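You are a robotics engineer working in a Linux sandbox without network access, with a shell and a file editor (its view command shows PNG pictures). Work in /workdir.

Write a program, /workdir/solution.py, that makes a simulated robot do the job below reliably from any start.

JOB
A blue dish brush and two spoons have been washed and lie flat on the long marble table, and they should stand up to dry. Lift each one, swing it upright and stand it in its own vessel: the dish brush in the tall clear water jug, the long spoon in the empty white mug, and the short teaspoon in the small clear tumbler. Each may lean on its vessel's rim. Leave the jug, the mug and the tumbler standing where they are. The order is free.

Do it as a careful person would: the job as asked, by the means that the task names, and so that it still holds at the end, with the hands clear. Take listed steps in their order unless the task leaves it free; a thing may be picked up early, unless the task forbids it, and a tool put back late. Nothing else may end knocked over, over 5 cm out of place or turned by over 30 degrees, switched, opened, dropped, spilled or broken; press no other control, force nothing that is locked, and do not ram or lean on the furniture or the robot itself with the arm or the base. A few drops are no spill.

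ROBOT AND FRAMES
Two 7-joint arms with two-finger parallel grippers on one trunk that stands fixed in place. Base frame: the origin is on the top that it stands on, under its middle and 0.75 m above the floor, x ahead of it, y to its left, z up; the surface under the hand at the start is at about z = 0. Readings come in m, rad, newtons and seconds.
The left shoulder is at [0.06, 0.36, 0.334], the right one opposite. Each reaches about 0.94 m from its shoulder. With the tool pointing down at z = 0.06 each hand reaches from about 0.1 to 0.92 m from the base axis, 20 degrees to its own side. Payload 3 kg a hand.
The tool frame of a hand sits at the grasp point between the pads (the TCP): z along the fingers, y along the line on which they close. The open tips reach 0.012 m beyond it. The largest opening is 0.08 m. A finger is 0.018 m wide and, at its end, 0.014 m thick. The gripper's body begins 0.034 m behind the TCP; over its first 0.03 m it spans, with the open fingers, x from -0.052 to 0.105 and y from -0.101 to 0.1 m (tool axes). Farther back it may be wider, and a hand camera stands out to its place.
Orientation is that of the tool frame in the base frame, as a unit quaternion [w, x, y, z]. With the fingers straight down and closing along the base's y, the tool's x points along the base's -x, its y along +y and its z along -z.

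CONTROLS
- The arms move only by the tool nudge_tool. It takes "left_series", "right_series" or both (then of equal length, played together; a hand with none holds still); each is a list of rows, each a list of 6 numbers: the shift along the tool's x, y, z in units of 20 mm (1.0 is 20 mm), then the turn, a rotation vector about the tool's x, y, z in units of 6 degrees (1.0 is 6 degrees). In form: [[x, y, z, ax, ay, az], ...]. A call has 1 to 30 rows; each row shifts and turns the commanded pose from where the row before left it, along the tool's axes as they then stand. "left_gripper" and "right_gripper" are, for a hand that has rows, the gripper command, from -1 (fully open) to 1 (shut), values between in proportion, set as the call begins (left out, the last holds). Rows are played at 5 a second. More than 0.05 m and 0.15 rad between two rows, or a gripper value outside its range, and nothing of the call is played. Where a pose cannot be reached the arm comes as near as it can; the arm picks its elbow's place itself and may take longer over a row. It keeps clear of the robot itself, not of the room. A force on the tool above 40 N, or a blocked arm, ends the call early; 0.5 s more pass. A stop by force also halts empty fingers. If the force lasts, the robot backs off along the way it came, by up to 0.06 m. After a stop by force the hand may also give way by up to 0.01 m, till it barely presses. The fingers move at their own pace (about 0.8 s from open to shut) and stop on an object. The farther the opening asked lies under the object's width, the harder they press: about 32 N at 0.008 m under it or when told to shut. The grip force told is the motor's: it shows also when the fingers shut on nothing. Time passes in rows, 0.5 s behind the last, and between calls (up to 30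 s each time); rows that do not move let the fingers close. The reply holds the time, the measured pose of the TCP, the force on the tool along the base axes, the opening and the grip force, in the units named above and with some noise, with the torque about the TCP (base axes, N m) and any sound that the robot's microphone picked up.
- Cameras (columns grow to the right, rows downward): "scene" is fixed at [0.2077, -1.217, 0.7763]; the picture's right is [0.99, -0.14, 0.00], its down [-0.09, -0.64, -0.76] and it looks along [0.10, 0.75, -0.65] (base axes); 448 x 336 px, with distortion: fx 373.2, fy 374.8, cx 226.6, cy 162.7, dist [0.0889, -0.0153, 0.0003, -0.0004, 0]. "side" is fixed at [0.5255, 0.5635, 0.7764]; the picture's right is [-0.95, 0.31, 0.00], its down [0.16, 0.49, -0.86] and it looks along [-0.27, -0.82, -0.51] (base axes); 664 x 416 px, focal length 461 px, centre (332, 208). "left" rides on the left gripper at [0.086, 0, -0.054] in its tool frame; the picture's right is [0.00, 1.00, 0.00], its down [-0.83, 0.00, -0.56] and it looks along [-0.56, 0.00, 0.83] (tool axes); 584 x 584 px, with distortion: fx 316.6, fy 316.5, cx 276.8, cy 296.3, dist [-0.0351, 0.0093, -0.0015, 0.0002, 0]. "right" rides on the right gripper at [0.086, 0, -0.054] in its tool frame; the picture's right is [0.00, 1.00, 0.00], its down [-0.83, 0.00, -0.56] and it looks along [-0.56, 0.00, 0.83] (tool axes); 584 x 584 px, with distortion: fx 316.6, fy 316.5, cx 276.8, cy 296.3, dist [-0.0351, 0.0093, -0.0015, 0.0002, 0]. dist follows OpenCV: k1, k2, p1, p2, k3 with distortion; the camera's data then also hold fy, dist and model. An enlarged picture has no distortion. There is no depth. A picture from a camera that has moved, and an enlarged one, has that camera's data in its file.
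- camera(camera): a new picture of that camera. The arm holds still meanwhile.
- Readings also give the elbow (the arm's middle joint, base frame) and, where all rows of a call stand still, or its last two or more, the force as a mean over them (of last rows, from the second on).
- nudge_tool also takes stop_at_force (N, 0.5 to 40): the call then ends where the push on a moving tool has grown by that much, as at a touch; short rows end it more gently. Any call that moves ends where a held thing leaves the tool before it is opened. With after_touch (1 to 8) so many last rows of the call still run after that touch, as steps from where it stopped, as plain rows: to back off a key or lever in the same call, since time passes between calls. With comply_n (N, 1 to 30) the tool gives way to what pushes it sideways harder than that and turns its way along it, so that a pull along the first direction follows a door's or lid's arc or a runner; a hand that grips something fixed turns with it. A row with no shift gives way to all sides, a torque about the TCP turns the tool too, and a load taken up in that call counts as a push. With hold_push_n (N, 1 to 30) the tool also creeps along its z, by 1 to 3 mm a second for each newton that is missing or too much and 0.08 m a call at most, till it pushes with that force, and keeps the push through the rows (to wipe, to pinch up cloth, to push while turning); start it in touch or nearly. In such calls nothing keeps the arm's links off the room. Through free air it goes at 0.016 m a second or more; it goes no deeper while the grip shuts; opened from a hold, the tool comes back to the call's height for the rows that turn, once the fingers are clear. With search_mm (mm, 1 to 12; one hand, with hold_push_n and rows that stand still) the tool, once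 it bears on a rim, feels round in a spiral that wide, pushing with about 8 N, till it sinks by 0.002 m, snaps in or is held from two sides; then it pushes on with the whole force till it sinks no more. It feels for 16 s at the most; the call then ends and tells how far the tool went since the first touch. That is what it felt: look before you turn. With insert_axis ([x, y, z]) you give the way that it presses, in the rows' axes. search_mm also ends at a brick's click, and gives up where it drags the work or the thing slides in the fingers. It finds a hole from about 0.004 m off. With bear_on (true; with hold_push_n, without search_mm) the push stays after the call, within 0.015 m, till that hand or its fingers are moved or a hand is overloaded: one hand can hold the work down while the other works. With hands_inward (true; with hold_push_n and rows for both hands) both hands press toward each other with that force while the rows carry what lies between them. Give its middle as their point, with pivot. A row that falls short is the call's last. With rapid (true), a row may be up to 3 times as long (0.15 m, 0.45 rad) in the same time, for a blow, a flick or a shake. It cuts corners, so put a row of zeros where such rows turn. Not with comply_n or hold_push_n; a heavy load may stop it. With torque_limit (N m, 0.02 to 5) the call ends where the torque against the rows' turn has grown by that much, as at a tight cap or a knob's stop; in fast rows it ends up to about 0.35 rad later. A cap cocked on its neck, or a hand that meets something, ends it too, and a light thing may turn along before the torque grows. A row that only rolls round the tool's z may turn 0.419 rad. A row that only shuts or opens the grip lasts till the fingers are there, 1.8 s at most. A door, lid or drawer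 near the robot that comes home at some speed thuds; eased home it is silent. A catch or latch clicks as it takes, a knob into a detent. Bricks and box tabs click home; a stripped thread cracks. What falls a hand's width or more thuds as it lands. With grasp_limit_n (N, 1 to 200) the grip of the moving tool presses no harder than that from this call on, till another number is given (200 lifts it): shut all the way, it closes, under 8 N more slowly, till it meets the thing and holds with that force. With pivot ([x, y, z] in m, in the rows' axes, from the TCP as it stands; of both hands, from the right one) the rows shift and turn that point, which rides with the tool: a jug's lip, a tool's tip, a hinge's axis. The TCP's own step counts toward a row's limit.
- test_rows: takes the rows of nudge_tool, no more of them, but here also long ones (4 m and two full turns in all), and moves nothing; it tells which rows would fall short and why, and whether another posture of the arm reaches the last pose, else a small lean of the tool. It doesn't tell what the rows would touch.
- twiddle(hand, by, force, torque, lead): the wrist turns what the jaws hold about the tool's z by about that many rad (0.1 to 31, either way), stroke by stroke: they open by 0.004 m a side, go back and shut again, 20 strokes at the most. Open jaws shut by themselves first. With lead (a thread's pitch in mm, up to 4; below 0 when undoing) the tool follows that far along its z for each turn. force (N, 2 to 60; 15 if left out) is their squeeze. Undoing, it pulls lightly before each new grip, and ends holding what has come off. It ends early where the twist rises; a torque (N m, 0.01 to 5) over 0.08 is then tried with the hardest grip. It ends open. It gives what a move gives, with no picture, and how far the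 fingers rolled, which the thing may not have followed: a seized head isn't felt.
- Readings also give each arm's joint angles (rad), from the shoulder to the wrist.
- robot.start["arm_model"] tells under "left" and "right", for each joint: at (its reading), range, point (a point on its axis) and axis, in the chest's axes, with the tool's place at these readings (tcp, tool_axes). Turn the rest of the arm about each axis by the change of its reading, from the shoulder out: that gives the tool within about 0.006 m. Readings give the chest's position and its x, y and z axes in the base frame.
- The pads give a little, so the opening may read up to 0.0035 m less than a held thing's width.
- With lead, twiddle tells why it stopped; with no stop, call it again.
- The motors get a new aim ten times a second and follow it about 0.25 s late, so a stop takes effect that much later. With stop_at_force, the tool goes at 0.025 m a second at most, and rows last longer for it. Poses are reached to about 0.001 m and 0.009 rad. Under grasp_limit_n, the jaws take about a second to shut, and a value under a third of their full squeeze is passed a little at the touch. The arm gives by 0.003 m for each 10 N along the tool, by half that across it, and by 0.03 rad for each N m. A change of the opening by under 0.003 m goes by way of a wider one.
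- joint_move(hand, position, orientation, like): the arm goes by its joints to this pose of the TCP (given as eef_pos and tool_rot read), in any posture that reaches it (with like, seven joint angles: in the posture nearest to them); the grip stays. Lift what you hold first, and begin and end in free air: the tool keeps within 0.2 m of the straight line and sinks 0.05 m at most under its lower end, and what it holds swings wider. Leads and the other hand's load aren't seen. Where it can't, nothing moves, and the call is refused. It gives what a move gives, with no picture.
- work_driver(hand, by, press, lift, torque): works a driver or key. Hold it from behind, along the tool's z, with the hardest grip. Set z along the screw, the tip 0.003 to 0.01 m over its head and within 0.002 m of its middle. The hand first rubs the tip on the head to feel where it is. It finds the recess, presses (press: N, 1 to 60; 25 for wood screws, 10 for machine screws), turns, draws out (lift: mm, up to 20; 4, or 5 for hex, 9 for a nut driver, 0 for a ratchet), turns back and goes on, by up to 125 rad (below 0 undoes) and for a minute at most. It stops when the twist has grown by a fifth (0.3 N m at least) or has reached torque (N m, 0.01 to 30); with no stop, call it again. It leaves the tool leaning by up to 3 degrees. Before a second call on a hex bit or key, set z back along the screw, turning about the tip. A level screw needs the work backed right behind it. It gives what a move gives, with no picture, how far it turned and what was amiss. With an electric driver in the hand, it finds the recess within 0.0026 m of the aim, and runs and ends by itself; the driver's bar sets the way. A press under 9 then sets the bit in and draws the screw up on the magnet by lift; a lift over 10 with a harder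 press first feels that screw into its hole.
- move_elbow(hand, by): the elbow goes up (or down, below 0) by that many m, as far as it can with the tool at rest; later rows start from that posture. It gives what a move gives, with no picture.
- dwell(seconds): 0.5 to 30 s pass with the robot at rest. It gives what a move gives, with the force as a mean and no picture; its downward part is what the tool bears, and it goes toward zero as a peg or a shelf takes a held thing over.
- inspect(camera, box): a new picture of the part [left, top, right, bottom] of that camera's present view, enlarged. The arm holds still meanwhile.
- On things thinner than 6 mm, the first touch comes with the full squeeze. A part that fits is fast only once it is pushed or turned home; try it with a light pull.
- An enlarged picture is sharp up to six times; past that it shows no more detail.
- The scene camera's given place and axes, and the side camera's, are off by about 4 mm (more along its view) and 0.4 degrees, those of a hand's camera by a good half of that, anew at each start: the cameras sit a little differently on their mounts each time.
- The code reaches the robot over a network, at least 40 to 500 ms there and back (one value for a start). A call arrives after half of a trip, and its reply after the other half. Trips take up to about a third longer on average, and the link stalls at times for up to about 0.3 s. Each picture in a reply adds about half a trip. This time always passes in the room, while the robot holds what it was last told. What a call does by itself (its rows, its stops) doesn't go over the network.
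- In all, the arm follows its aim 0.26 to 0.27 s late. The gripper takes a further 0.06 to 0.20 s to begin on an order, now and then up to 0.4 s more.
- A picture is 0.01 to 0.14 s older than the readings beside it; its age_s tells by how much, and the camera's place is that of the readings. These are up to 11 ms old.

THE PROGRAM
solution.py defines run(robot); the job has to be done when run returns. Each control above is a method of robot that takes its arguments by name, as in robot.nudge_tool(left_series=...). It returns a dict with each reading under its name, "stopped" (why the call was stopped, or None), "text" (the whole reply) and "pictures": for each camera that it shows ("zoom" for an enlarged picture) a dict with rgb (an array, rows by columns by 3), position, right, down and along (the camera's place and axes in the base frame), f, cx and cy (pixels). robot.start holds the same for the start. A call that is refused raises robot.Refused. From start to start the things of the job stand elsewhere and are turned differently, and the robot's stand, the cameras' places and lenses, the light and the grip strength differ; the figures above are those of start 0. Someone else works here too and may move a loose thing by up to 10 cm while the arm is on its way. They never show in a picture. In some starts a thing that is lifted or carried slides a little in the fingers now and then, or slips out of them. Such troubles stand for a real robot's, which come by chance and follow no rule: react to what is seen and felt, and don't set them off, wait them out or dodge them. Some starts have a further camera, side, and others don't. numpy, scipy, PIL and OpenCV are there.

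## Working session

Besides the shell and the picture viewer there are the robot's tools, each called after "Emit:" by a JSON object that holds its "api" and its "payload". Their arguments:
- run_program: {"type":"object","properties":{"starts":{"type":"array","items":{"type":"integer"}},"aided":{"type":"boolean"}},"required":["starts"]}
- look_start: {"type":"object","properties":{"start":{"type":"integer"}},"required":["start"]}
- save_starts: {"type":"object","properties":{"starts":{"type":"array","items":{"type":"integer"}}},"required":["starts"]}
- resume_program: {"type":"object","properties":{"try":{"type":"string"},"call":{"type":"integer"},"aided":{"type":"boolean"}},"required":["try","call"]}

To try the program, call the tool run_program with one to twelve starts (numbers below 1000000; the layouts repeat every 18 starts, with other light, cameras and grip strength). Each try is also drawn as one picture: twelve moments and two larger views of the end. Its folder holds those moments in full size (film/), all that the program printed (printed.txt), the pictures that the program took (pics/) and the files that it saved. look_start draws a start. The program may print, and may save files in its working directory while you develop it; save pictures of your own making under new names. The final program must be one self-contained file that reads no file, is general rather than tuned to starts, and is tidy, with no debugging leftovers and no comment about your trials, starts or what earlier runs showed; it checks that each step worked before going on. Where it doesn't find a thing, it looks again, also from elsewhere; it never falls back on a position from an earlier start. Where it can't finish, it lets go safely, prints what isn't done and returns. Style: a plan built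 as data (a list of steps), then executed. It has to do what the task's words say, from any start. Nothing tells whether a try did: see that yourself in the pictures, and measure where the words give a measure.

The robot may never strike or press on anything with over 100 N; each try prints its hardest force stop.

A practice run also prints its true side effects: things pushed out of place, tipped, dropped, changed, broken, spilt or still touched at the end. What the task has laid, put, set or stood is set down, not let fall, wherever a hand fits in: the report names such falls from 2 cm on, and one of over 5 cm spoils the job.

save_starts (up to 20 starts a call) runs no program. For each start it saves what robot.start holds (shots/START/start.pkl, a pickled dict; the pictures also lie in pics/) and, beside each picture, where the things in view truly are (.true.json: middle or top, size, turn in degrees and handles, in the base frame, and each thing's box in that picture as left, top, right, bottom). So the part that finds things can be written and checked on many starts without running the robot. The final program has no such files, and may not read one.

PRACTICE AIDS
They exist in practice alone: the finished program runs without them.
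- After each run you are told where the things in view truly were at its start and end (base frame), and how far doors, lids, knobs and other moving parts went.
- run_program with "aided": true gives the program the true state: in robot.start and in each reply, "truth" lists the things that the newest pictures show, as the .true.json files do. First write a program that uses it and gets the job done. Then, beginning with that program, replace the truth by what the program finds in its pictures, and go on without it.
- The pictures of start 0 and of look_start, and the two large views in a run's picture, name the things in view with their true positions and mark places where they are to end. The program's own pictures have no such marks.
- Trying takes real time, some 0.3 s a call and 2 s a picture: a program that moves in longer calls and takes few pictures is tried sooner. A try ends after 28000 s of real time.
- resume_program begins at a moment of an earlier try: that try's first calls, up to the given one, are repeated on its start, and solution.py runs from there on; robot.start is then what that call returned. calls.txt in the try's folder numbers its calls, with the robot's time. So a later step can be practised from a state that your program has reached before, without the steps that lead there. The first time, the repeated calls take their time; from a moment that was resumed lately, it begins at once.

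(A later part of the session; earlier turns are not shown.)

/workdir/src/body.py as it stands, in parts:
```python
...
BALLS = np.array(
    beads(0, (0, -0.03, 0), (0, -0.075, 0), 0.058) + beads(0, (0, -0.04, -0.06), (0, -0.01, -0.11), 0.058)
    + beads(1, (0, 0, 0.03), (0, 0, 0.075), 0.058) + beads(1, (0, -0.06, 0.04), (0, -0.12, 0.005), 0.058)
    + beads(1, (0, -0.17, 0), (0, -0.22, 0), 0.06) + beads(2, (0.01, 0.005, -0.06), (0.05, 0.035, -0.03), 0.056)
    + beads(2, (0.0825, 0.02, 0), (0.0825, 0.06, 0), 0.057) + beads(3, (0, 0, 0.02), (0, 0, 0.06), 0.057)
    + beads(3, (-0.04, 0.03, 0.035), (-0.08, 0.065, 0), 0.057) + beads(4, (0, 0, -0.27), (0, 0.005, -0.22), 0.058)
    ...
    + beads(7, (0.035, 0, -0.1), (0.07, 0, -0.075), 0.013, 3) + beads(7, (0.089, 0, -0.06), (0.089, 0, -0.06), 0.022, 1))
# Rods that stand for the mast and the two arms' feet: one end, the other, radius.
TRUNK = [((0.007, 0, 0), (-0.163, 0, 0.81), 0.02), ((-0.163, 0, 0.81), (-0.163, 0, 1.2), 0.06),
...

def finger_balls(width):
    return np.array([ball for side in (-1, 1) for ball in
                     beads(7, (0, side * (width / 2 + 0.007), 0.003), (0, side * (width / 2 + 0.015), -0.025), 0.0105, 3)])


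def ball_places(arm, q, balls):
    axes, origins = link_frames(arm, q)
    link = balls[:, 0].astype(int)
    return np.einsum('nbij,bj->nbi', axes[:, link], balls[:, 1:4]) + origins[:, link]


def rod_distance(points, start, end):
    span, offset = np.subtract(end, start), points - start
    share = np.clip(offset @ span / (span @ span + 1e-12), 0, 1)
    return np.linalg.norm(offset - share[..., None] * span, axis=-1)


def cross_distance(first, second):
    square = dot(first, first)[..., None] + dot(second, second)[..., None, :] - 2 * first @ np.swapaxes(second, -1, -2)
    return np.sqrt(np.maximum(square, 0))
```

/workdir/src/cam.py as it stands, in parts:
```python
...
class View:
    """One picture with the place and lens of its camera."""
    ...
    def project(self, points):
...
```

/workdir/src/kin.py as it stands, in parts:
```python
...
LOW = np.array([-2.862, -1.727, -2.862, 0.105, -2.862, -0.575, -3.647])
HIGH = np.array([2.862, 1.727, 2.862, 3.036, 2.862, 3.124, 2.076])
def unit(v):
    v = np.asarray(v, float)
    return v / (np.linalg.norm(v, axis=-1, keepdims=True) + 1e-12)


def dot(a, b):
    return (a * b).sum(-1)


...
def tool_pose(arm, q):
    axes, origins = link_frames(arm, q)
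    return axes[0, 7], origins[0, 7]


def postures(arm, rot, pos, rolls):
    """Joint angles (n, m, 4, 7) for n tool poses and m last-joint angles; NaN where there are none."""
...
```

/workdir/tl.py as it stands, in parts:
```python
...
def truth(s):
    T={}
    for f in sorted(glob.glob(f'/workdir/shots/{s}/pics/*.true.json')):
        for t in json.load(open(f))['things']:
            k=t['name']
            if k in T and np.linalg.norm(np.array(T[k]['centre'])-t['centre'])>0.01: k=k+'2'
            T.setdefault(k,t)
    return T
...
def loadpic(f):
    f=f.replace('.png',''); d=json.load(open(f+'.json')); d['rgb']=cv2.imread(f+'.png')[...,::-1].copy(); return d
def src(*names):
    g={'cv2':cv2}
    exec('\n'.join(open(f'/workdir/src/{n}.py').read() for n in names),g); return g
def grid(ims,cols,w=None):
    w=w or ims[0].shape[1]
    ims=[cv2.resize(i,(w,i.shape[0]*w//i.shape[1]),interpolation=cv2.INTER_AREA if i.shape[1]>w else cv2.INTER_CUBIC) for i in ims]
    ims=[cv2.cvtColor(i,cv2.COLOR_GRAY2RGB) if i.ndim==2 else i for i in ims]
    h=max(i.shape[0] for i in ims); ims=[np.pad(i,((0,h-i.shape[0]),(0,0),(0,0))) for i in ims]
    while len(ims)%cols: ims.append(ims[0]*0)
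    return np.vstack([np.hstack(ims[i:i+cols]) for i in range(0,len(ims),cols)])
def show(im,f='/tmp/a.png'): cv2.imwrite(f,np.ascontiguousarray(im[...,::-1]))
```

Emit:
{"api": "run_program", "payload": {"starts": [12]}}

```text
start 12: the program ran to its end; ended at 114 s after 331 calls; force stops 0; side effects: none; picture: runs/009_start12/film.png
truly, at the start (base frame, m): dish brush middle [0.215, -0.64, 0.02], turned -62.0 degrees; water jug middle [0.467, -0.603, 0.105], turned 69.0 degrees; spoon middle [0.147, 0.0, 0.009], turned -77.0 degrees; mug middle [0.58, -0.242, 0.048], turned -176.0 degrees; teaspoon middle [-0.036, -0.236, 0.007], turned 165.0 degrees; tumbler middle [0.384, -0.369, 0.046], turned -54.0 degrees; bamboo lid middle [0.41, -0.1, 0.085], turned -93.0 degrees; tissue middle [0.407, -0.1, 0.068]; bamboo lid middle [0.585, -0.03, 0.085], turned -88.0 degrees
truly, at the end (base frame, m): dish brush middle [0.215, -0.64, 0.02], turned -62.0 degrees; water jug middle [0.467, -0.603, 0.105], turned 69.0 degrees; spoon middle [0.147, 0.0, 0.009], turned -77.0 degrees; mug middle [0.58, -0.242, 0.048], turned -176.0 degrees; teaspoon middle [-0.036, -0.236, 0.007], turned 165.0 degrees; tumbler middle [0.384, -0.369, 0.046], turned -54.0 degrees
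jm err [ 0.026 -0.001 -0.016  0.    -0.014  0.     0.015] 1.4 None
jm err [ 0.     0.001  0.    -0.002  0.     0.002 -0.003] 3.5 None
none 0
```

```bash
cd /workdir; cat > an6.py <<'E'
from tl import *
import re,sys
globals().update(src('kin','body','expc'))
D=[]
for f in ('runs/006_start1/log.pkl','runs/009_start12/log.pkl'):
  for l in pickle.load(open(f,'rb')):
    if l[0]!='probe' or l[5][0]==0: continue
    m=re.search(r'\(row (\d+): ([^;]*); short by ([\d.]+) m and ([\d.]+)',l[6])
    if not m or 'body' not in m[2] or int(m[1])<3: continue
    P=l[4]; p=P[int(m[1])-1]+unit(P[0]-P[1])*float(m[3])-l[5]
    D.append((l[3],p,l[7] if len(l)>7 else 0.0,l[1],float(m[3]),float(m[4]),l[2]))
pickle.dump(D,open('bound.pkl','wb')); print(len(D))
import matplotlib_stub if False else None
E
sed -i '$d' an6.py; cat >> an6.py <<'E'
rowsx=[]
for R,p,w,arm,s,sr,q in D:
    u=unit(p*[1,1,0])
    if abs(R[:,1]@u)<0.02 and R[2,0]>0.3 and w<0.005: rowsx.append((np.degrees(np.arctan2(p[1],p[0])),p[2],np.hypot(p[0],p[1]),np.degrees(np.arccos(-R[2,2])),s,sr))
print(np.array(sorted(rowsx)))
E
python3 an6.py
```

```text
332
[[-178.008   -0.001    0.189   50.248    0.007    0.   ]
 [-172.865    0.068    0.181   41.74     0.005    0.   ]
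 [-171.153    0.004    0.181   54.245    0.005    0.   ]
 [-170.412    0.067    0.181   59.712    0.005    0.   ]
 [-166.878    0.065    0.178   42.346    0.009    0.   ]
 [-164.99     0.084    0.178   44.903    0.009    0.   ]
 [-163.735    0.083    0.178   45.833    0.009    0.   ]
 [-163.683    0.01     0.212   35.814    0.009    0.   ]
 [-162.584    0.006    0.185   50.005    0.003    0.   ]
 [-162.005    0.043    0.177   39.435    0.008    0.   ]
 [-157.316    0.092    0.172   35.298    0.003    0.   ]
 [-156.026    0.053    0.172   43.171    0.003    0.   ]
 [-155.917    0.055    0.173   53.913    0.004    0.   ]
 [-151.239    0.075    0.17    49.563    0.008    0.   ]
 [-146.134    0.047    0.164   47.901    0.009    0.   ]
 [-144.6      0.017    0.193   37.325    0.004    0.   ]
 [-143.569    0.013    0.186   41.284    0.004    0.   ]
 [-142.101    0.031    0.159   52.915    0.01     0.   ]
 [-136.792   -0.007    0.18    41.079    0.004    0.   ]
 [-134.524    0.073    0.151   57.687    0.009    0.   ]
 [-134.016    0.004    0.159   49.115    0.004    0.   ]
 [-130.846    0.037    0.148   49.388    0.006    0.   ]
 [-126.656    0.09     0.141   51.116    0.006    0.   ]
 [-114.174    0.015    0.13    43.898    0.009    0.   ]
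 [-112.023    0.012    0.149   38.807    0.007    0.   ]
 [-110.956    0.053    0.12    53.268    0.005    0.   ]
 [-110.204    0.006    0.126   49.36     0.005    0.   ]
 [ -99.496    0.015    0.134   38.836    0.006    0.   ]
 [ -96.591    0.088    0.105   50.711    0.004    0.   ]
 [ -91.703    0.053    0.122   40.506    0.007    0.   ]
 [ -89.089    0.045    0.123   44.962    0.008    0.   ]
 [ -87.502    0.066    0.112   39.099    0.004    0.   ]
 [ -85.222    0.004    0.116   49.713    0.008    0.   ]
 [ -80.507   -0.009    0.129   41.643    0.008    0.   ]
 [ -74.755    0.099    0.107   43.073    0.006    0.   ]
 [ -71.367    0.054    0.14    35.447    0.005    0.   ]
 [ -67.4      0.067    0.109   49.749    0.008    0.   ]
 [ -63.877   -0.009    0.12    48.944    0.005    0.   ]
 [ -60.304    0.053    0.11    54.191    0.009    0.   ]
 [ -58.601    0.064    0.111   39.385    0.01     0.   ]
 [ -57.363    0.037    0.121   47.996    0.006    0.   ]
 [ -39.811    0.098    0.113   55.528    0.005    0.   ]
 [ -36.088    0.059    0.113   57.212    0.005    0.   ]
 [ -35.04     0.078    0.113   43.057    0.005    0.   ]
 [ -33.811    0.054    0.113   57.42     0.005    0.   ]
 [ -33.153    0.066    0.114   53.94     0.006    0.   ]
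 [ -26.408    0.048    0.114   51.779    0.006    0.   ]
 [  26.679    0.009    0.123   53.241    0.008    0.   ]
 [  28.304   -0.003    0.117   56.033    0.009    0.   ]
 [  32.062    0.069    0.12    51.752    0.005    0.   ]
 [  38.307    0.039    0.13    48.473    0.009    0.   ]
 [  42.89     0.025    0.128   49.288    0.007    0.   ]
 [  46.161    0.015    0.163   36.914    0.007    0.   ]
 [  50.535    0.099    0.12    43.607    0.005    0.   ]
 [  54.306    0.079    0.12    48.852    0.005    0.   ]
 [  56.848   -0.005    0.144   41.745    0.009    0.   ]
 [  58.6      0.094    0.12    39.988    0.005    0.   ]
 [  68.824    0.027    0.153   36.464    0.004    0.   ]
 [  72.447    0.073    0.12    46.501    0.005    0.   ]
 [  74.86     0.065    0.118   59.521    0.003    0.   ]
 [ 157.038   -0.       0.203   39.704    0.007    0.   ]
 [ 166.853    0.087    0.18    48.649    0.004    0.   ]
 [ 167.196    0.056    0.18    36.531    0.004    0.   ]
 [ 169.285   -0.008    0.182   54.196    0.006    0.   ]
 [ 170.613    0.015    0.156   62.34     0.006    0.   ]
 [ 170.613    0.06     0.182   62.34     0.003    0.   ]
 [ 170.613    0.12     0.178   62.34     0.005    0.   ]
 [ 172.887    0.042    0.181   55.8      0.005    0.   ]
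 [ 173.452   -0.01     0.179   56.181    0.01     0.   ]
 [ 177.626    0.091    0.182   54.744    0.006    0.   ]]
```

```bash
cd /workdir; cat > an7.py <<'E'
from tl import *
from scipy.optimize import least_squares
globals().update(src('kin','body','expc'))
D=pickle.load(open('bound.pkl','rb'))
R=np.array([d[0] for d in D]); P=np.array([d[1] for d in D]); W=np.array([d[2] for d in D]); ARM=np.array([d[3] for d in D])
def model(x,full=False):
    body=x[:12].reshape(3,4); h=x[12:]
    n=len(P); z=np.zeros(n)
    pts=[(np.c_[z,s*(W/2+h[0]),z+h[1]],0.012) for s in(-1,1)]+[(np.c_[z,z+s*h[2],z+h[3]],h[4]) for s in(-1,0,1)]+[(np.c_[z+h[5],z,z+h[6]],h[7])]+[(np.c_[z,s*(W/2+h[8]),z+h[9]],h[10]) for s in(-1,1)]
    d=np.array([[np.linalg.norm(np.einsum('nij,nj->ni',R,c)+P-b[:3],axis=1)-r-b[3] for b in body] for c,r in pts])
    if full: return d.reshape(-1,n).argmin(0)
    return d.min((0,1))
best=None
rng=np.random.default_rng(0)
for t in range(30):
    x0=np.r_[0,0,0.08,0.105,-0.06,0,0.07,0.11,0,0,0.2,0.08, 0.007,0,0.07,-0.07,0.03,0.09,-0.06,0.015,0.015,-0.025,0.012]
    x0=x0+rng.normal(0,0.008,len(x0))
    f=least_squares(model,x0,loss='soft_l1',f_scale=0.002)
    if best is None or f.cost<best.cost: best=f
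print(best.x[:12].reshape(3,4),best.x[12:]); r=model(best.x); print(np.percentile(r,[0,5,25,50,75,95,100])*1000)
k=model(best.x,True); print([(int(i//3),int(i%3),int((k==i).sum())) for i in np.unique(k)])
for i in np.argsort(-np.abs(r))[:14]: print(ARM[i],'%.4f'%r[i],k[i]//3,k[i]%3,P[i],R[i][:,2],R[i][:,0],W[i])
E
python3 an7.py
```

```text
[[ 0.005  0.007  0.096  0.107]
 [-0.07   0.     0.087  0.105]
 [-0.046 -0.041  0.189  0.05 ]] [ 0.011 -0.005  0.076 -0.053  0.018  0.087 -0.065  0.012  0.008 -0.067  0.048]
[-20.651  -4.992  -1.564   0.012   1.522   5.715  12.547]
[(0, 0, 11), (0, 1, 38), (1, 0, 19), (1, 1, 15), (2, 0, 28), (2, 1, 33), (4, 0, 19), (4, 1, 17), (5, 0, 73), (5, 1, 70), (6, 1, 7), (7, 1, 2)]
left -0.0207 0 0 [0.001 0.061 0.015] [-0.699 -0.698  0.154] [ 0.296 -0.086  0.951] 0.0
right -0.0171 5 1 [-0.062 -0.11   0.026] [ 0.488  0.5   -0.715] [0.37  0.623 0.689] 0.0
right -0.0170 5 1 [-0.161  0.051  0.026] [ 0.51  -0.502 -0.699] [ 0.713 -0.208  0.67 ] 0.0002
right -0.0129 2 1 [-0.095  0.116  0.06 ] [ 0.391 -0.476 -0.788] [-0.813 -0.579 -0.053] 0.0
right 0.0125 5 0 [ 0.077 -0.082  0.033] [-0.583  0.621 -0.524] [-0.358  0.382  0.852] 0.03
right -0.0105 5 1 [-0.168 -0.055  0.043] [ 0.604  0.196 -0.772] [0.735 0.239 0.635] 0.0002
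left 0.0095 5 0 [0.104 0.148 0.015] [ 0.178 -0.398 -0.9  ] [ 0.06  -0.908  0.414] 0.0
left 0.0094 5 0 [0.052 0.159 0.06 ] [-0.135 -0.41  -0.902] [-0.01  -0.91   0.415] 0.0
right 0.0088 5 0 [ 0.045 -0.133  0.054] [-0.185  0.55  -0.815] [-0.26   0.772  0.58 ] 0.0
right 0.0082 5 0 [ 0.002 -0.123  0.045] [-0.011  0.707 -0.708] [-0.011  0.707  0.707] 0.0
left 0.0081 7 1 [-0.06   0.126  0.015] [ 0.933 -0.282 -0.224] [0.295 0.955 0.025] 0.0
left 0.0076 5 0 [0.02  0.152 0.06 ] [-0.069 -0.539 -0.84 ] [-0.136 -0.829  0.543] 0.0
right -0.0075 5 1 [-0.175  0.04   0.056] [ 0.58  -0.132 -0.804] [ 0.784 -0.178  0.595] 0.0002
right 0.0073 2 1 [-0.112 -0.137  0.015] [ 0.887  0.162 -0.432] [0.437 0.008 0.899] 0.0
```

```bash
cd /workdir
python3 - <<'E'
s=open('src/body.py').read()
i=s.index('# Rods that stand'); j=s.index('def finger_balls')
s=s[:i]+'''# Rods (one end, the other, radius): the mast with its foot and head, and what the arms keep out of round their feet.
MAST = [((0.007, 0, 0), (-0.163, 0, 0.81), 0.019), ((-0.163, 0, 0.81), (-0.163, 0, 1.1), 0.05),
        ((-0.1, 0, 0.088), (0.06, 0, 0.088), 0.03), ((0, 0, -0.1), (0, 0, 0.015), 0.045)]
FEET = [((0.062, y, 0.092), (-0.01, y, 0.087), 0.104) for y in (-0.36, 0.36)]
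OTHER = {'left': 'right', 'right': 'left'}


'''+s[j:]
s+='''

def block(centre, top, radius=0.0, half=(0.0, 0.0), yaw=0.0):
    """An upright solid on the table: a rectangle, grown by a radius."""
    return np.array([centre[0], centre[1], top, radius, half[0], half[1], yaw])


def block_distance(points, solid):
    x, y, top, radius, half_x, half_y, yaw = solid
    dx, dy = points[..., 0] - x, points[..., 1] - y
    along = np.maximum(np.abs(dx * np.cos(yaw) + dy * np.sin(yaw)) - half_x, 0)
    across = np.maximum(np.abs(dy * np.cos(yaw) - dx * np.sin(yaw)) - half_y, 0)
    out, over = np.hypot(along, across) - radius, points[..., 2] - top
    return np.hypot(np.maximum(out, 0), np.maximum(over, 0)) + np.minimum(np.maximum(out, over), 0)


class Space:
    """Where one arm, with what it holds, may be. All gaps are in metres beyond the margin that is kept."""

    def __init__(self, arm, other_q, bounds, solids, width, load=None):
        self.arm, self.bounds, self.solids = arm, bounds, solids
        parts = [BALLS, finger_balls(width)] + ([] if load is None else [np.c_[np.full(len(load), 7), load]])
        self.balls = np.vstack(parts)
        self.link, self.radius = self.balls[:, 0], self.balls[:, 4]
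        self.tips = np.arange(len(self.balls)) >= len(BALLS)
        self.load = np.arange(len(self.balls)) >= len(BALLS) + len(parts[1])
        self.other = None if other_q is None else ball_places(OTHER[arm], other_q, BALLS)[0]

    def fixed_gap(self, places, which, margin):
        """Gap of some of the balls to all that stands still."""
        radius, hand = self.radius[which], self.link[which] == 7
        near = np.where(hand, margin, np.where(self.link[which] >= 5, margin + 0.008, margin + 0.02))
        low, high = self.bounds
        gap = np.minimum(places - low, high - places)[..., :2].min(-1) - np.maximum(near, 0.015)
        gap = np.minimum(gap, high[2] - places[..., 2])
        gap = np.minimum(gap, places[..., 2] - np.where(self.tips[which], 3 * margin - 0.04, 2 * near - margin - 0.004))
        for solid in self.solids:
            gap = np.minimum(gap, block_distance(places, solid) - near)
        for start, end, thick in MAST:
            gap = np.minimum(gap, rod_distance(places, start, end) - thick - near + np.where(hand, 0.004, 0))
        free = (self.link[which] >= 2) & ~self.load[which]
        for start, end, thick in FEET:
            gap = np.minimum(gap, np.where(free, rod_distance(places, start, end) - thick - near + 0.008, 1))
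        return (gap - radius).min(-1)

    def hand_gap(self, rot, pos, margin):
        which = self.link == 7
        places = np.einsum('nij,bj->nbi', rot, self.balls[which, 1:4]) + pos[:, None]
        return self.fixed_gap(places, which, margin)

    def gap(self, q, margin):
        places = ball_places(self.arm, q, self.balls)
        gap = self.fixed_gap(places[:, self.link >= 1], self.link >= 1, margin)
        pairs = [(self.link <= 1, self.link >= 5, 0.03), ((self.link >= 2) & (self.link <= 4), self.link == 7, 0.012)]
        for first, second, keep in pairs:
            apart = cross_distance(places[:, first], places[:, second]) - self.radius[first, None] - self.radius[second]
            gap = np.minimum(gap, apart.min((1, 2)) - keep)
        if self.other is not None:
            apart = cross_distance(places, self.other) - self.radius[:, None] - BALLS[:, 4]
            gap = np.minimum(gap, apart.min((1, 2)) - 0.035)
        return gap

    def route(self, start, goal, margin, rng):
        """Joint-space corners from start to goal, or None. The margin shrinks toward an end that lacks it."""
        ends = np.array([start, goal])
        lack = np.minimum(self.gap(ends, margin) - 0.004, 0)

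        def clear_part(a, b):
            line = np.linspace(a, b, int(np.abs(a - b).max() / 0.035) + 2)
            closeness = np.clip(1.2 - np.linalg.norm(line[:, None] - ends, axis=-1) / 0.5, 0, 1)
            blocked = np.flatnonzero(self.gap(line, margin) < (lack * closeness).min(-1))
            return line[:blocked[0] if len(blocked) else None], not len(blocked)

        def grow():
            trees = [([start], [-1]), ([goal], [-1])]
            for turn in range(900):
                spread = 0.25 + turn / 250
                aim = np.clip(start + rng.uniform() * (goal - start) + rng.normal(0, spread, 7), LOW + 0.08, HIGH - 0.08)
                for joining, (nodes, parents) in enumerate((trees[turn % 2], trees[1 - turn % 2])):
                    nearest = int(np.argmin(np.linalg.norm(np.array(nodes) - aim, axis=1)))
                    line, whole = clear_part(nodes[nearest], aim)
                    if not whole and len(line) < 4:
                        break
                    aim = line[-1 if whole else -2]
                    nodes.append(aim)
                    parents.append(nearest)
                    if whole and joining:
                        return trace(*trees[0])[::-1] + trace(*trees[1])[1:]
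            return None

        def trace(nodes, parents):
            chain, index = [], len(nodes) - 1
            while index >= 0:
                chain.append(nodes[index])
                index = parents[index]
            return chain

        path = [start, goal] if clear_part(start, goal)[1] else grow()
        for _ in range(60 if path and len(path) > 2 else 0):
            (i, u), (j, v) = (divmod(t, 1) for t in np.sort(rng.uniform(0, len(path) - 1, 2)))
            i, j = int(i), int(j)
            a, b = path[i] + u * (path[i + 1] - path[i]), path[j] + v * (path[j + 1] - path[j])
            if i < j and clear_part(a, b)[1]:
                path = path[:i + 1] + [a, b] + path[j + 1:]
        index = 0
        while path and index + 2 < len(path):
            if clear_part(path[index], path[index + 2])[1]:
                del path[index + 1]
            else:
                index += 1
        return path
'''
open('src/body.py','w').write(s)
E
cat > src/rig.py <<'E'


# ---------------------------------------------------------------- driving the arms
CAMERA_PLACE = np.array([0.086, 0, -0.054])
CAMERA_AXES = np.array([[0, 1, 0], [-0.8275, 0, -0.5613], [-0.5613, 0, 0.8275]]).T
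ROLLS = np.linspace(LOW[6] + 0.1, HIGH[6] - 0.1, 40)
TRAVEL, CLOSE = 0.03, 0.008
UP = np.array([0., 0, 1])


class Setback(Exception):
    """A step did not work as planned; it may be tried anew."""


def heading(yaw):
    return np.stack([np.cos(yaw), np.sin(yaw), np.zeros_like(yaw)], -1)


def turned(axis, angle):
    return Rotation.from_rotvec(np.asarray(axis) * np.asarray(angle)[..., None]).as_matrix()


def camera_pose(eye, target, down):
    """The tool pose that puts the hand camera at eye, looking at target, with the picture's down toward down."""
    along = unit(np.subtract(target, eye))
    down = unit(down - dot(down, along)[..., None] * along)
    rot = np.stack([np.cross(down, along), down, along], -1) @ CAMERA_AXES.T
    return rot, eye - rot @ CAMERA_PLACE


def blend(first, second, count):
    """So many poses on the straight way from the first pose to the second, which is the last of them."""
    share = np.arange(1, count + 1)[:, None] / count
    swing = Rotation.from_matrix(first[0].T @ second[0]).as_rotvec()
    return list(zip(first[0] @ Rotation.from_rotvec(share * swing).as_matrix(), first[1] + share * (second[1] - first[1])))


def slack(q):
    return np.minimum(q - LOW, HIGH - q).min(-1)


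class Rig:
    """The robot with its latest readings."""

    def __init__(self, robot):
        self.robot, self.state = robot, dict(robot.start)
        self.aim = {arm: self.pose(arm) for arm in OTHER}
        self.rng = np.random.default_rng(0)

    def q(self, arm):
        return np.array(self.state[arm + '_joint angles'])

    def pose(self, arm):
        rot = Rotation.from_quat(np.roll(self.state[arm + '_tool_rot'], -1)).as_matrix()
        return rot, np.array(self.state[arm + '_eef_pos'])

    def width(self, arm):
        return self.state[arm + '_grip_width']

    def picture(self, camera):
        return View(self.robot.camera(camera=camera)['pictures'][camera])

    def rows(self, arm, poses):
        rows, (rot, pos) = [], self.aim[arm]
        for next_rot, next_pos in poses:
            swing = Rotation.from_matrix(rot.T @ next_rot).as_rotvec()
            rows.append(np.r_[rot.T @ (next_pos - pos) / 0.02, swing / np.radians(6)].tolist())
            rot, pos = next_rot, next_pos
        return rows

    def steps(self, arm, corners, step):
        poses, last = [], self.aim[arm]
        for corner in corners:
            swing = Rotation.from_matrix(last[0].T @ corner[0]).magnitude()
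            poses += blend(last, corner, int(max(np.linalg.norm(corner[1] - last[1]) / step, swing / 0.08)) + 1)
            last = corner
        return poses

    def reaches(self, arm, corners):
        reply = self.robot.test_rows(**{arm + '_series': self.rows(arm, self.steps(arm, corners, 0.04)[:30])})
        return 'fall short' not in reply['text']

    def slide(self, arm, corners, step=0.02, **options):
        """Moves the tool in straight lines through these poses; tells why it stopped early, if it did."""
        poses = self.steps(arm, corners, step)
        for first in range(0, len(poses), 30):
            part = poses[first:first + 30]
            self.state = self.robot.nudge_tool(**{arm + '_series': self.rows(arm, part)}, **options)
            missed = np.linalg.norm(self.pose(arm)[1] - part[-1][1]) > 0.004
            self.aim[arm] = self.pose(arm) if self.state['stopped'] or missed else part[-1]
            if self.state['stopped'] or missed:
                return self.state['stopped'] or 'fell short'
        return None

    def grip(self, arm, width, **options):
        orders = {arm + '_series': [[0] * 6] * 3, arm + '_gripper': float(np.clip(1 - width / 0.04, -1, 1))}
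        self.state = self.robot.nudge_tool(**orders, **options)

    def hop(self, arm, q):
        rot, pos = tool_pose(arm, q)
        orientation = np.roll(Rotation.from_matrix(rot).as_quat(), 1)
        try:
            self.state = self.robot.joint_move(hand=arm, position=pos.tolist(), orientation=orientation.tolist(), like=q.tolist())
        except self.robot.Refused as refusal:
            raise Setback(f'the {arm} arm found no way: {refusal}')
        self.aim[arm] = self.pose(arm) if self.state['stopped'] else (rot, pos)
        if self.state['stopped']:
            raise Setback(self.state['stopped'])

    def travel(self, space, goal):
        """Takes the arm to these joint angles in short hops, planning anew where it strays."""
        arm = space.arm
        for _ in range(4):
            path = space.route(self.q(arm), goal, TRAVEL, self.rng)
            if path is None:
                raise Setback(f'no clear way for the {arm} arm')
            hops = [q for a, b in zip(path, path[1:]) for q in np.linspace(a, b, int(np.abs(a - b).max() / 0.45) + 2)[1:]]
            for q in hops:
                self.hop(arm, q)
                if np.abs(self.q(arm) - q).max() > 0.15:
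                    break
            else:
                return
        raise Setback(f'the {arm} arm does not keep to its way')


def clear_postures(space, rot, pos, margin):
    """All clear postures for these tool poses, and for each the index of its pose."""
    index = np.flatnonzero(space.hand_gap(rot, pos, margin) > 0)
    q = postures(space.arm, rot[index], pos[index], ROLLS).reshape(-1, 7)
    index = np.repeat(index, 4 * len(ROLLS))
    keep = np.nan_to_num(slack(q), nan=-1) > 0.1
    q, index = q[keep], index[keep]
    keep = np.concatenate([space.gap(q[i:i + 500], margin) > 0 for i in range(0, len(q), 500)] + [np.zeros(0, bool)])
    return q[keep], index[keep]
E
cat > src/exp7.py <<'E'
np.set_printoptions(precision=3,suppress=True,linewidth=200)
def run(robot):
    rig=Rig(robot); T={t['name']:t for t in robot.start['truth']}
    bounds=(np.array([-0.6,-1.2,0]),np.array([0.67,0.68,0.95]))
    solids=[block(T[n]['centre'],h,r) for n,h,r in (('water jug',0.21,0.13),('mug',0.1,0.08),('tumbler',0.1,0.045),('dish brush',0.04,0.13))]+[block((0.5,0.2),0.1,0,(0.16,0.45)),block((0.5,0.5),0.3,0,(0.2,0.2))]
    def sp(a): return Space(a,rig.q(OTHER[a]),bounds,solids,0.08)
    rig.travel(sp('left'),np.array([0,-0.5,0,2.0,0,1.6,0]))
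    def look(target,dirs,dist,half):
        target=np.array(target); E=[];D=[]
        for d in dirs:
            for a in np.radians(np.arange(0,360,30)):
                E.append(target+unit(d)*dist); D.append(heading(a)+[0,0,-0.3])
        R,p=camera_pose(np.array(E),target,np.array(D)); q,i=clear_postures(sp('right'),R,p,0.02)
        if not len(q): print('none',target,dirs); return
        k=np.argmin(np.linalg.norm(q-rig.q('right'),axis=1)); rig.travel(sp('right'),q[k])
        w=half/dist*316; robot.inspect(camera='right',box=[277-w,296-w,277+w,296+w])
    for n,half in (('spoon',0.11),('teaspoon',0.08),('dish brush',0.14)):
        c=T[n]['centre']; a=np.radians(T[n]['yaw'])
        look(c,[UP+[0.01,0,0]],0.4,half)
        look(c,[heading(a+s*np.pi/2+e)+[0,0,h] for s in(-1,1) for e in (0,-0.15,0.15) for h in (0.5,)],0.33,half)
    for n,half,off in (('water jug',0.13,0.029),('mug',0.09,0.018),('tumbler',0.07,0)):
        a=np.radians(T[n]['yaw']); c=T[n]['centre']-heading(a)*off
        look(c,[UP+[-0.3,0,0],UP+[-0.3,0.1,0]] if n!='tumbler' else [UP+[0.01,0,0]],0.4,half)
        look(c,[heading(a+s*np.pi/2+e)+[0,0,0.35] for s in(-1,1) for e in (0,-0.15,0.15)],0.4,half)
    look((0,0,0.06),[(0.2,-0.4,0.6),(0.3,-0.4,0.6),(0.3,-0.2,0.6)],0.4,0.13)
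E
cat src/kin.py src/cam.py src/body.py src/rig.py src/exp7.py | sed '1i import cv2' > solution.py; python3 - <<'E'
from tl import *
import time
globals().update(src('kin','cam','body','rig'))
bounds=(np.array([-0.6,-1.2,0]),np.array([0.67,0.68,0.95])); S=start(0)
sp=Space('right',np.array(S['left_joint angles']),bounds,[block((0.5,0.2),0.1,0,(0.16,0.45))]*6,0.08)
q=np.random.uniform(LOW,HIGH,(500,7)); t=time.time(); g=sp.gap(q,0.03); print(time.time()-t,(g>0).mean())
t=time.time(); g=sp.gap(q[:20],0.03); print(time.time()-t)
print(sp.gap(np.array(S['right_joint angles']),0.03))
E
```

```text
0.6281940937042236 0.236
0.00886082649230957
[0.017]
```

Emit:
{"api": "run_program", "payload": {"starts": [0], "aided": true}}

```text
start 0: the program ran to its end; ended at 136 s after 76 calls; force stops 0; side effects: none; picture: runs/010_start0/film.png
truly, at the start (base frame, m): dish brush middle [0.211, -0.695, 0.02], turned -42.0 degrees; water jug middle [0.461, -0.672, 0.105], turned 49.0 degrees; spoon middle [0.222, -0.05, 0.009], turned 9.0 degrees; mug middle [0.61, -0.465, 0.048], turned 72.0 degrees; teaspoon middle [0.167, -0.152, 0.007], turned 26.0 degrees; tumbler middle [0.413, -0.396, 0.046], turned -134.0 degrees; bamboo lid middle [0.41, -0.1, 0.085], turned -93.0 degrees; tissue middle [0.407, -0.1, 0.068]; bamboo lid middle [0.585, -0.03, 0.085], turned -88.0 degrees; tissue box middle [0.41, -0.1, 0.041], turned -93.0 degrees
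truly, at the end (base frame, m): dish brush middle [0.211, -0.695, 0.02], turned -42.0 degrees; water jug middle [0.461, -0.672, 0.105], turned 49.0 degrees; spoon middle [0.222, -0.05, 0.009], turned 9.0 degrees; mug middle [0.61, -0.465, 0.048], turned 72.0 degrees; teaspoon middle [0.167, -0.152, 0.007], turned 26.0 degrees; tumbler middle [0.413, -0.396, 0.046], turned -134.0 degrees; bamboo lid middle [0.41, -0.1, 0.085], turned -93.0 degrees; tissue middle [0.407, -0.1, 0.068]; tissue box middle [0.41, -0.1, 0.041], turned -93.0 degrees; microfibre cloth middle [0.293, 0.145, 0.007]
none [ 0.442 -0.694  0.105] [array([ 0.755, -0.656,  0.35 ]), array([ 0.648, -0.761,  0.35 ]), array([ 0.844, -0.536,  0.35 ]), array([-0.755,  0.656,  0.35 ]), array([-0.648,  0.761,  0.35 ]), array([-0.844,  0.536,  0.35 ])]
```

```bash
cd /workdir; python3 - <<'E'
from tl import *
fs=sorted(glob.glob('runs/010_start0/pics/*zoom.png')); print(fs)
show(grid([(255*(loadpic(f)['rgb']/255.)**0.7).astype('u1') for f in fs],4,480))
E
```

```text
['runs/010_start0/pics/009_zoom.png', 'runs/010_start0/pics/017_zoom.png', 'runs/010_start0/pics/026_zoom.png', 'runs/010_start0/pics/031_zoom.png', 'runs/010_start0/pics/037_zoom.png', 'runs/010_start0/pics/042_zoom.png', 'runs/010_start0/pics/047_zoom.png', 'runs/010_start0/pics/051_zoom.png', 'runs/010_start0/pics/064_zoom.png', 'runs/010_start0/pics/080_zoom.png', 'runs/010_start0/pics/089_zoom.png', 'runs/010_start0/pics/096_zoom.png']
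```

View /tmp/a.png

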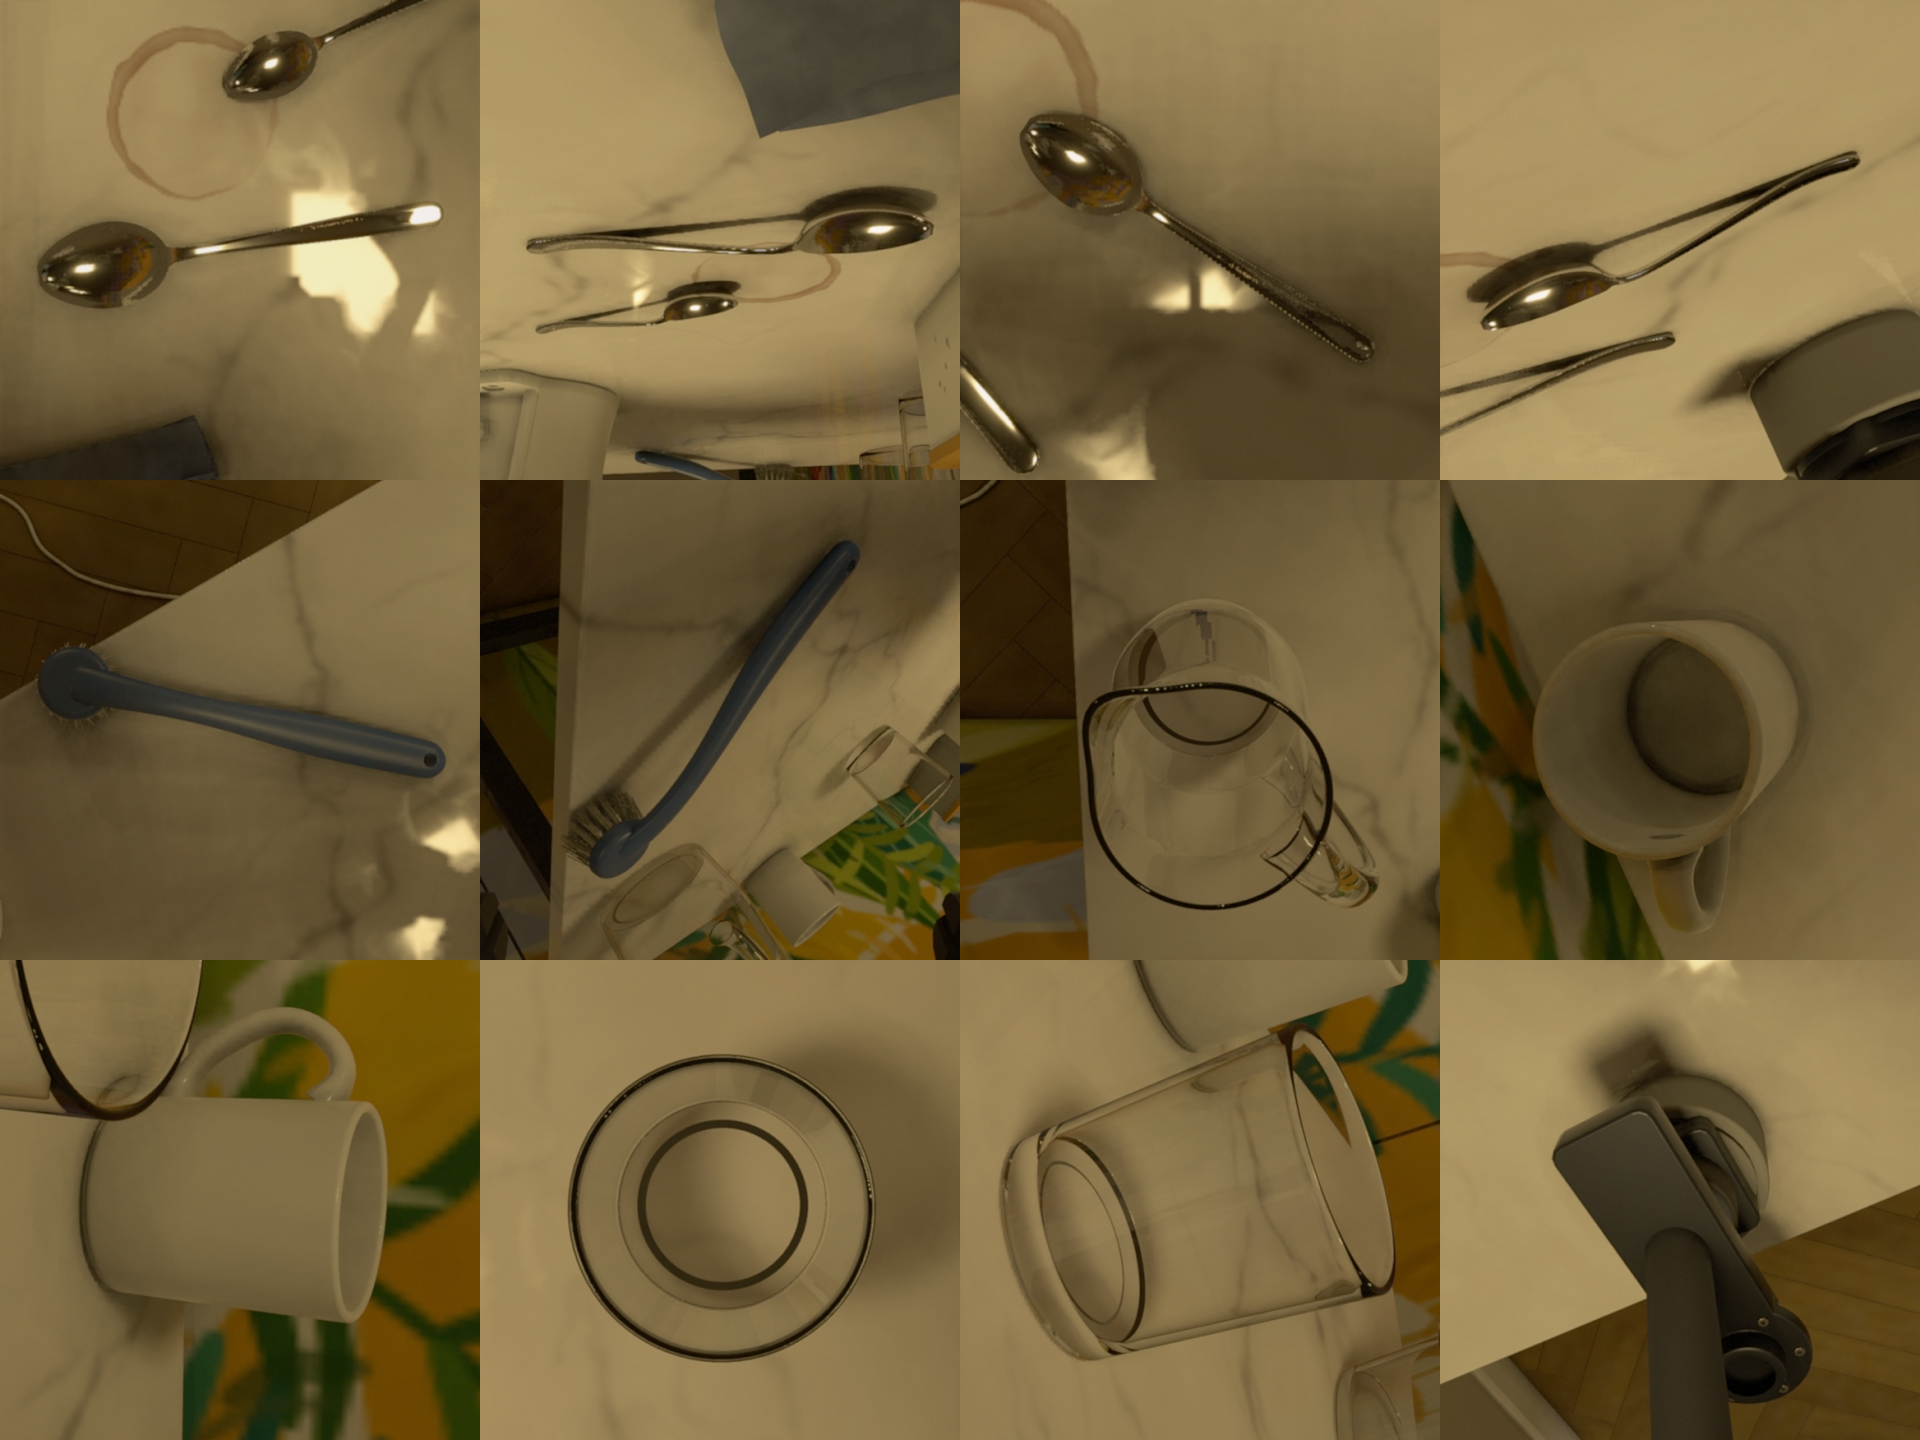

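```bash
cd /workdir; python3 - <<'E'
from tl import *
globals().update(src('kin','cam','body','rig'))
fs=sorted(glob.glob('runs/010_start0/pics/*zoom.png')); T=truth(0)
def rect(f,o,a,b,ar,br,res=0.0002):
    v=View(loadpic(f)); A,B=np.meshgrid(np.arange(ar[0],ar[1],res),np.arange(br[1],br[0],-res))
    P=v.project(np.array(o)+A[...,None]*a+B[...,None]*b).astype('f4'); im=cv2.remap(v.rgb,P[...,0],P[...,1],cv2.INTER_CUBIC); im=(255*(im/255.)**0.6).astype('u1')
    for x in np.arange(-0.3,0.3,0.01):
        c=(255,0,0) if abs(x)<1e-6 else (0,200,255) if round(x*100)%5==0 else (0,160,0)
        i=int(round((x-ar[0])/res)); j=int(round((br[1]-x)/res))
        if 0<=i<im.shape[1]: im[::3,i]=c
        if 0<=j<im.shape[0]: im[j,::3]=c
    return im
ims=[]
for k,(n,zt) in enumerate((('spoon',0.008),('teaspoon',0.006),('dish brush',0.02))):
    c=np.array(T[n]['centre'])*[1,1,0]; u=heading(np.radians(T[n]['yaw'])); w=np.cross(UP,u)
    ims.append(rect(fs[2*k],c+zt*UP,u,w,(-0.14,0.14),(-0.03,0.03))); ims.append(rect(fs[2*k+1],c,u,UP,(-0.14,0.14),(-0.015,0.045)))
a=np.vstack([i[:300] for i in ims])
ims=[]
for k,n,off,h in ((6,'water jug',0.029,0.21),(7,'mug',0.018,0.095),(9,'tumbler',0,0.092)):
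    u=heading(np.radians(T[n]['yaw'])); c=np.array(T[n]['centre'])*[1,1,0]-off*u; ims.append(rect(fs[k],c+h*UP,u,np.cross(UP,u),(-0.07,0.07),(-0.07,0.07),0.00025)[:560,:560])
ims.append(rect(fs[11],[0,0,0.1],np.array([1.,0,0]),np.array([0,1.,0]),(-0.14,0.14),(-0.06,0.06),0.0005)[:,:560])
b=np.vstack(ims); show(np.hstack([np.pad(a,((0,len(b)-len(a)),(0,0),(0,0))),b]))
E
```

```text
(no output)
```

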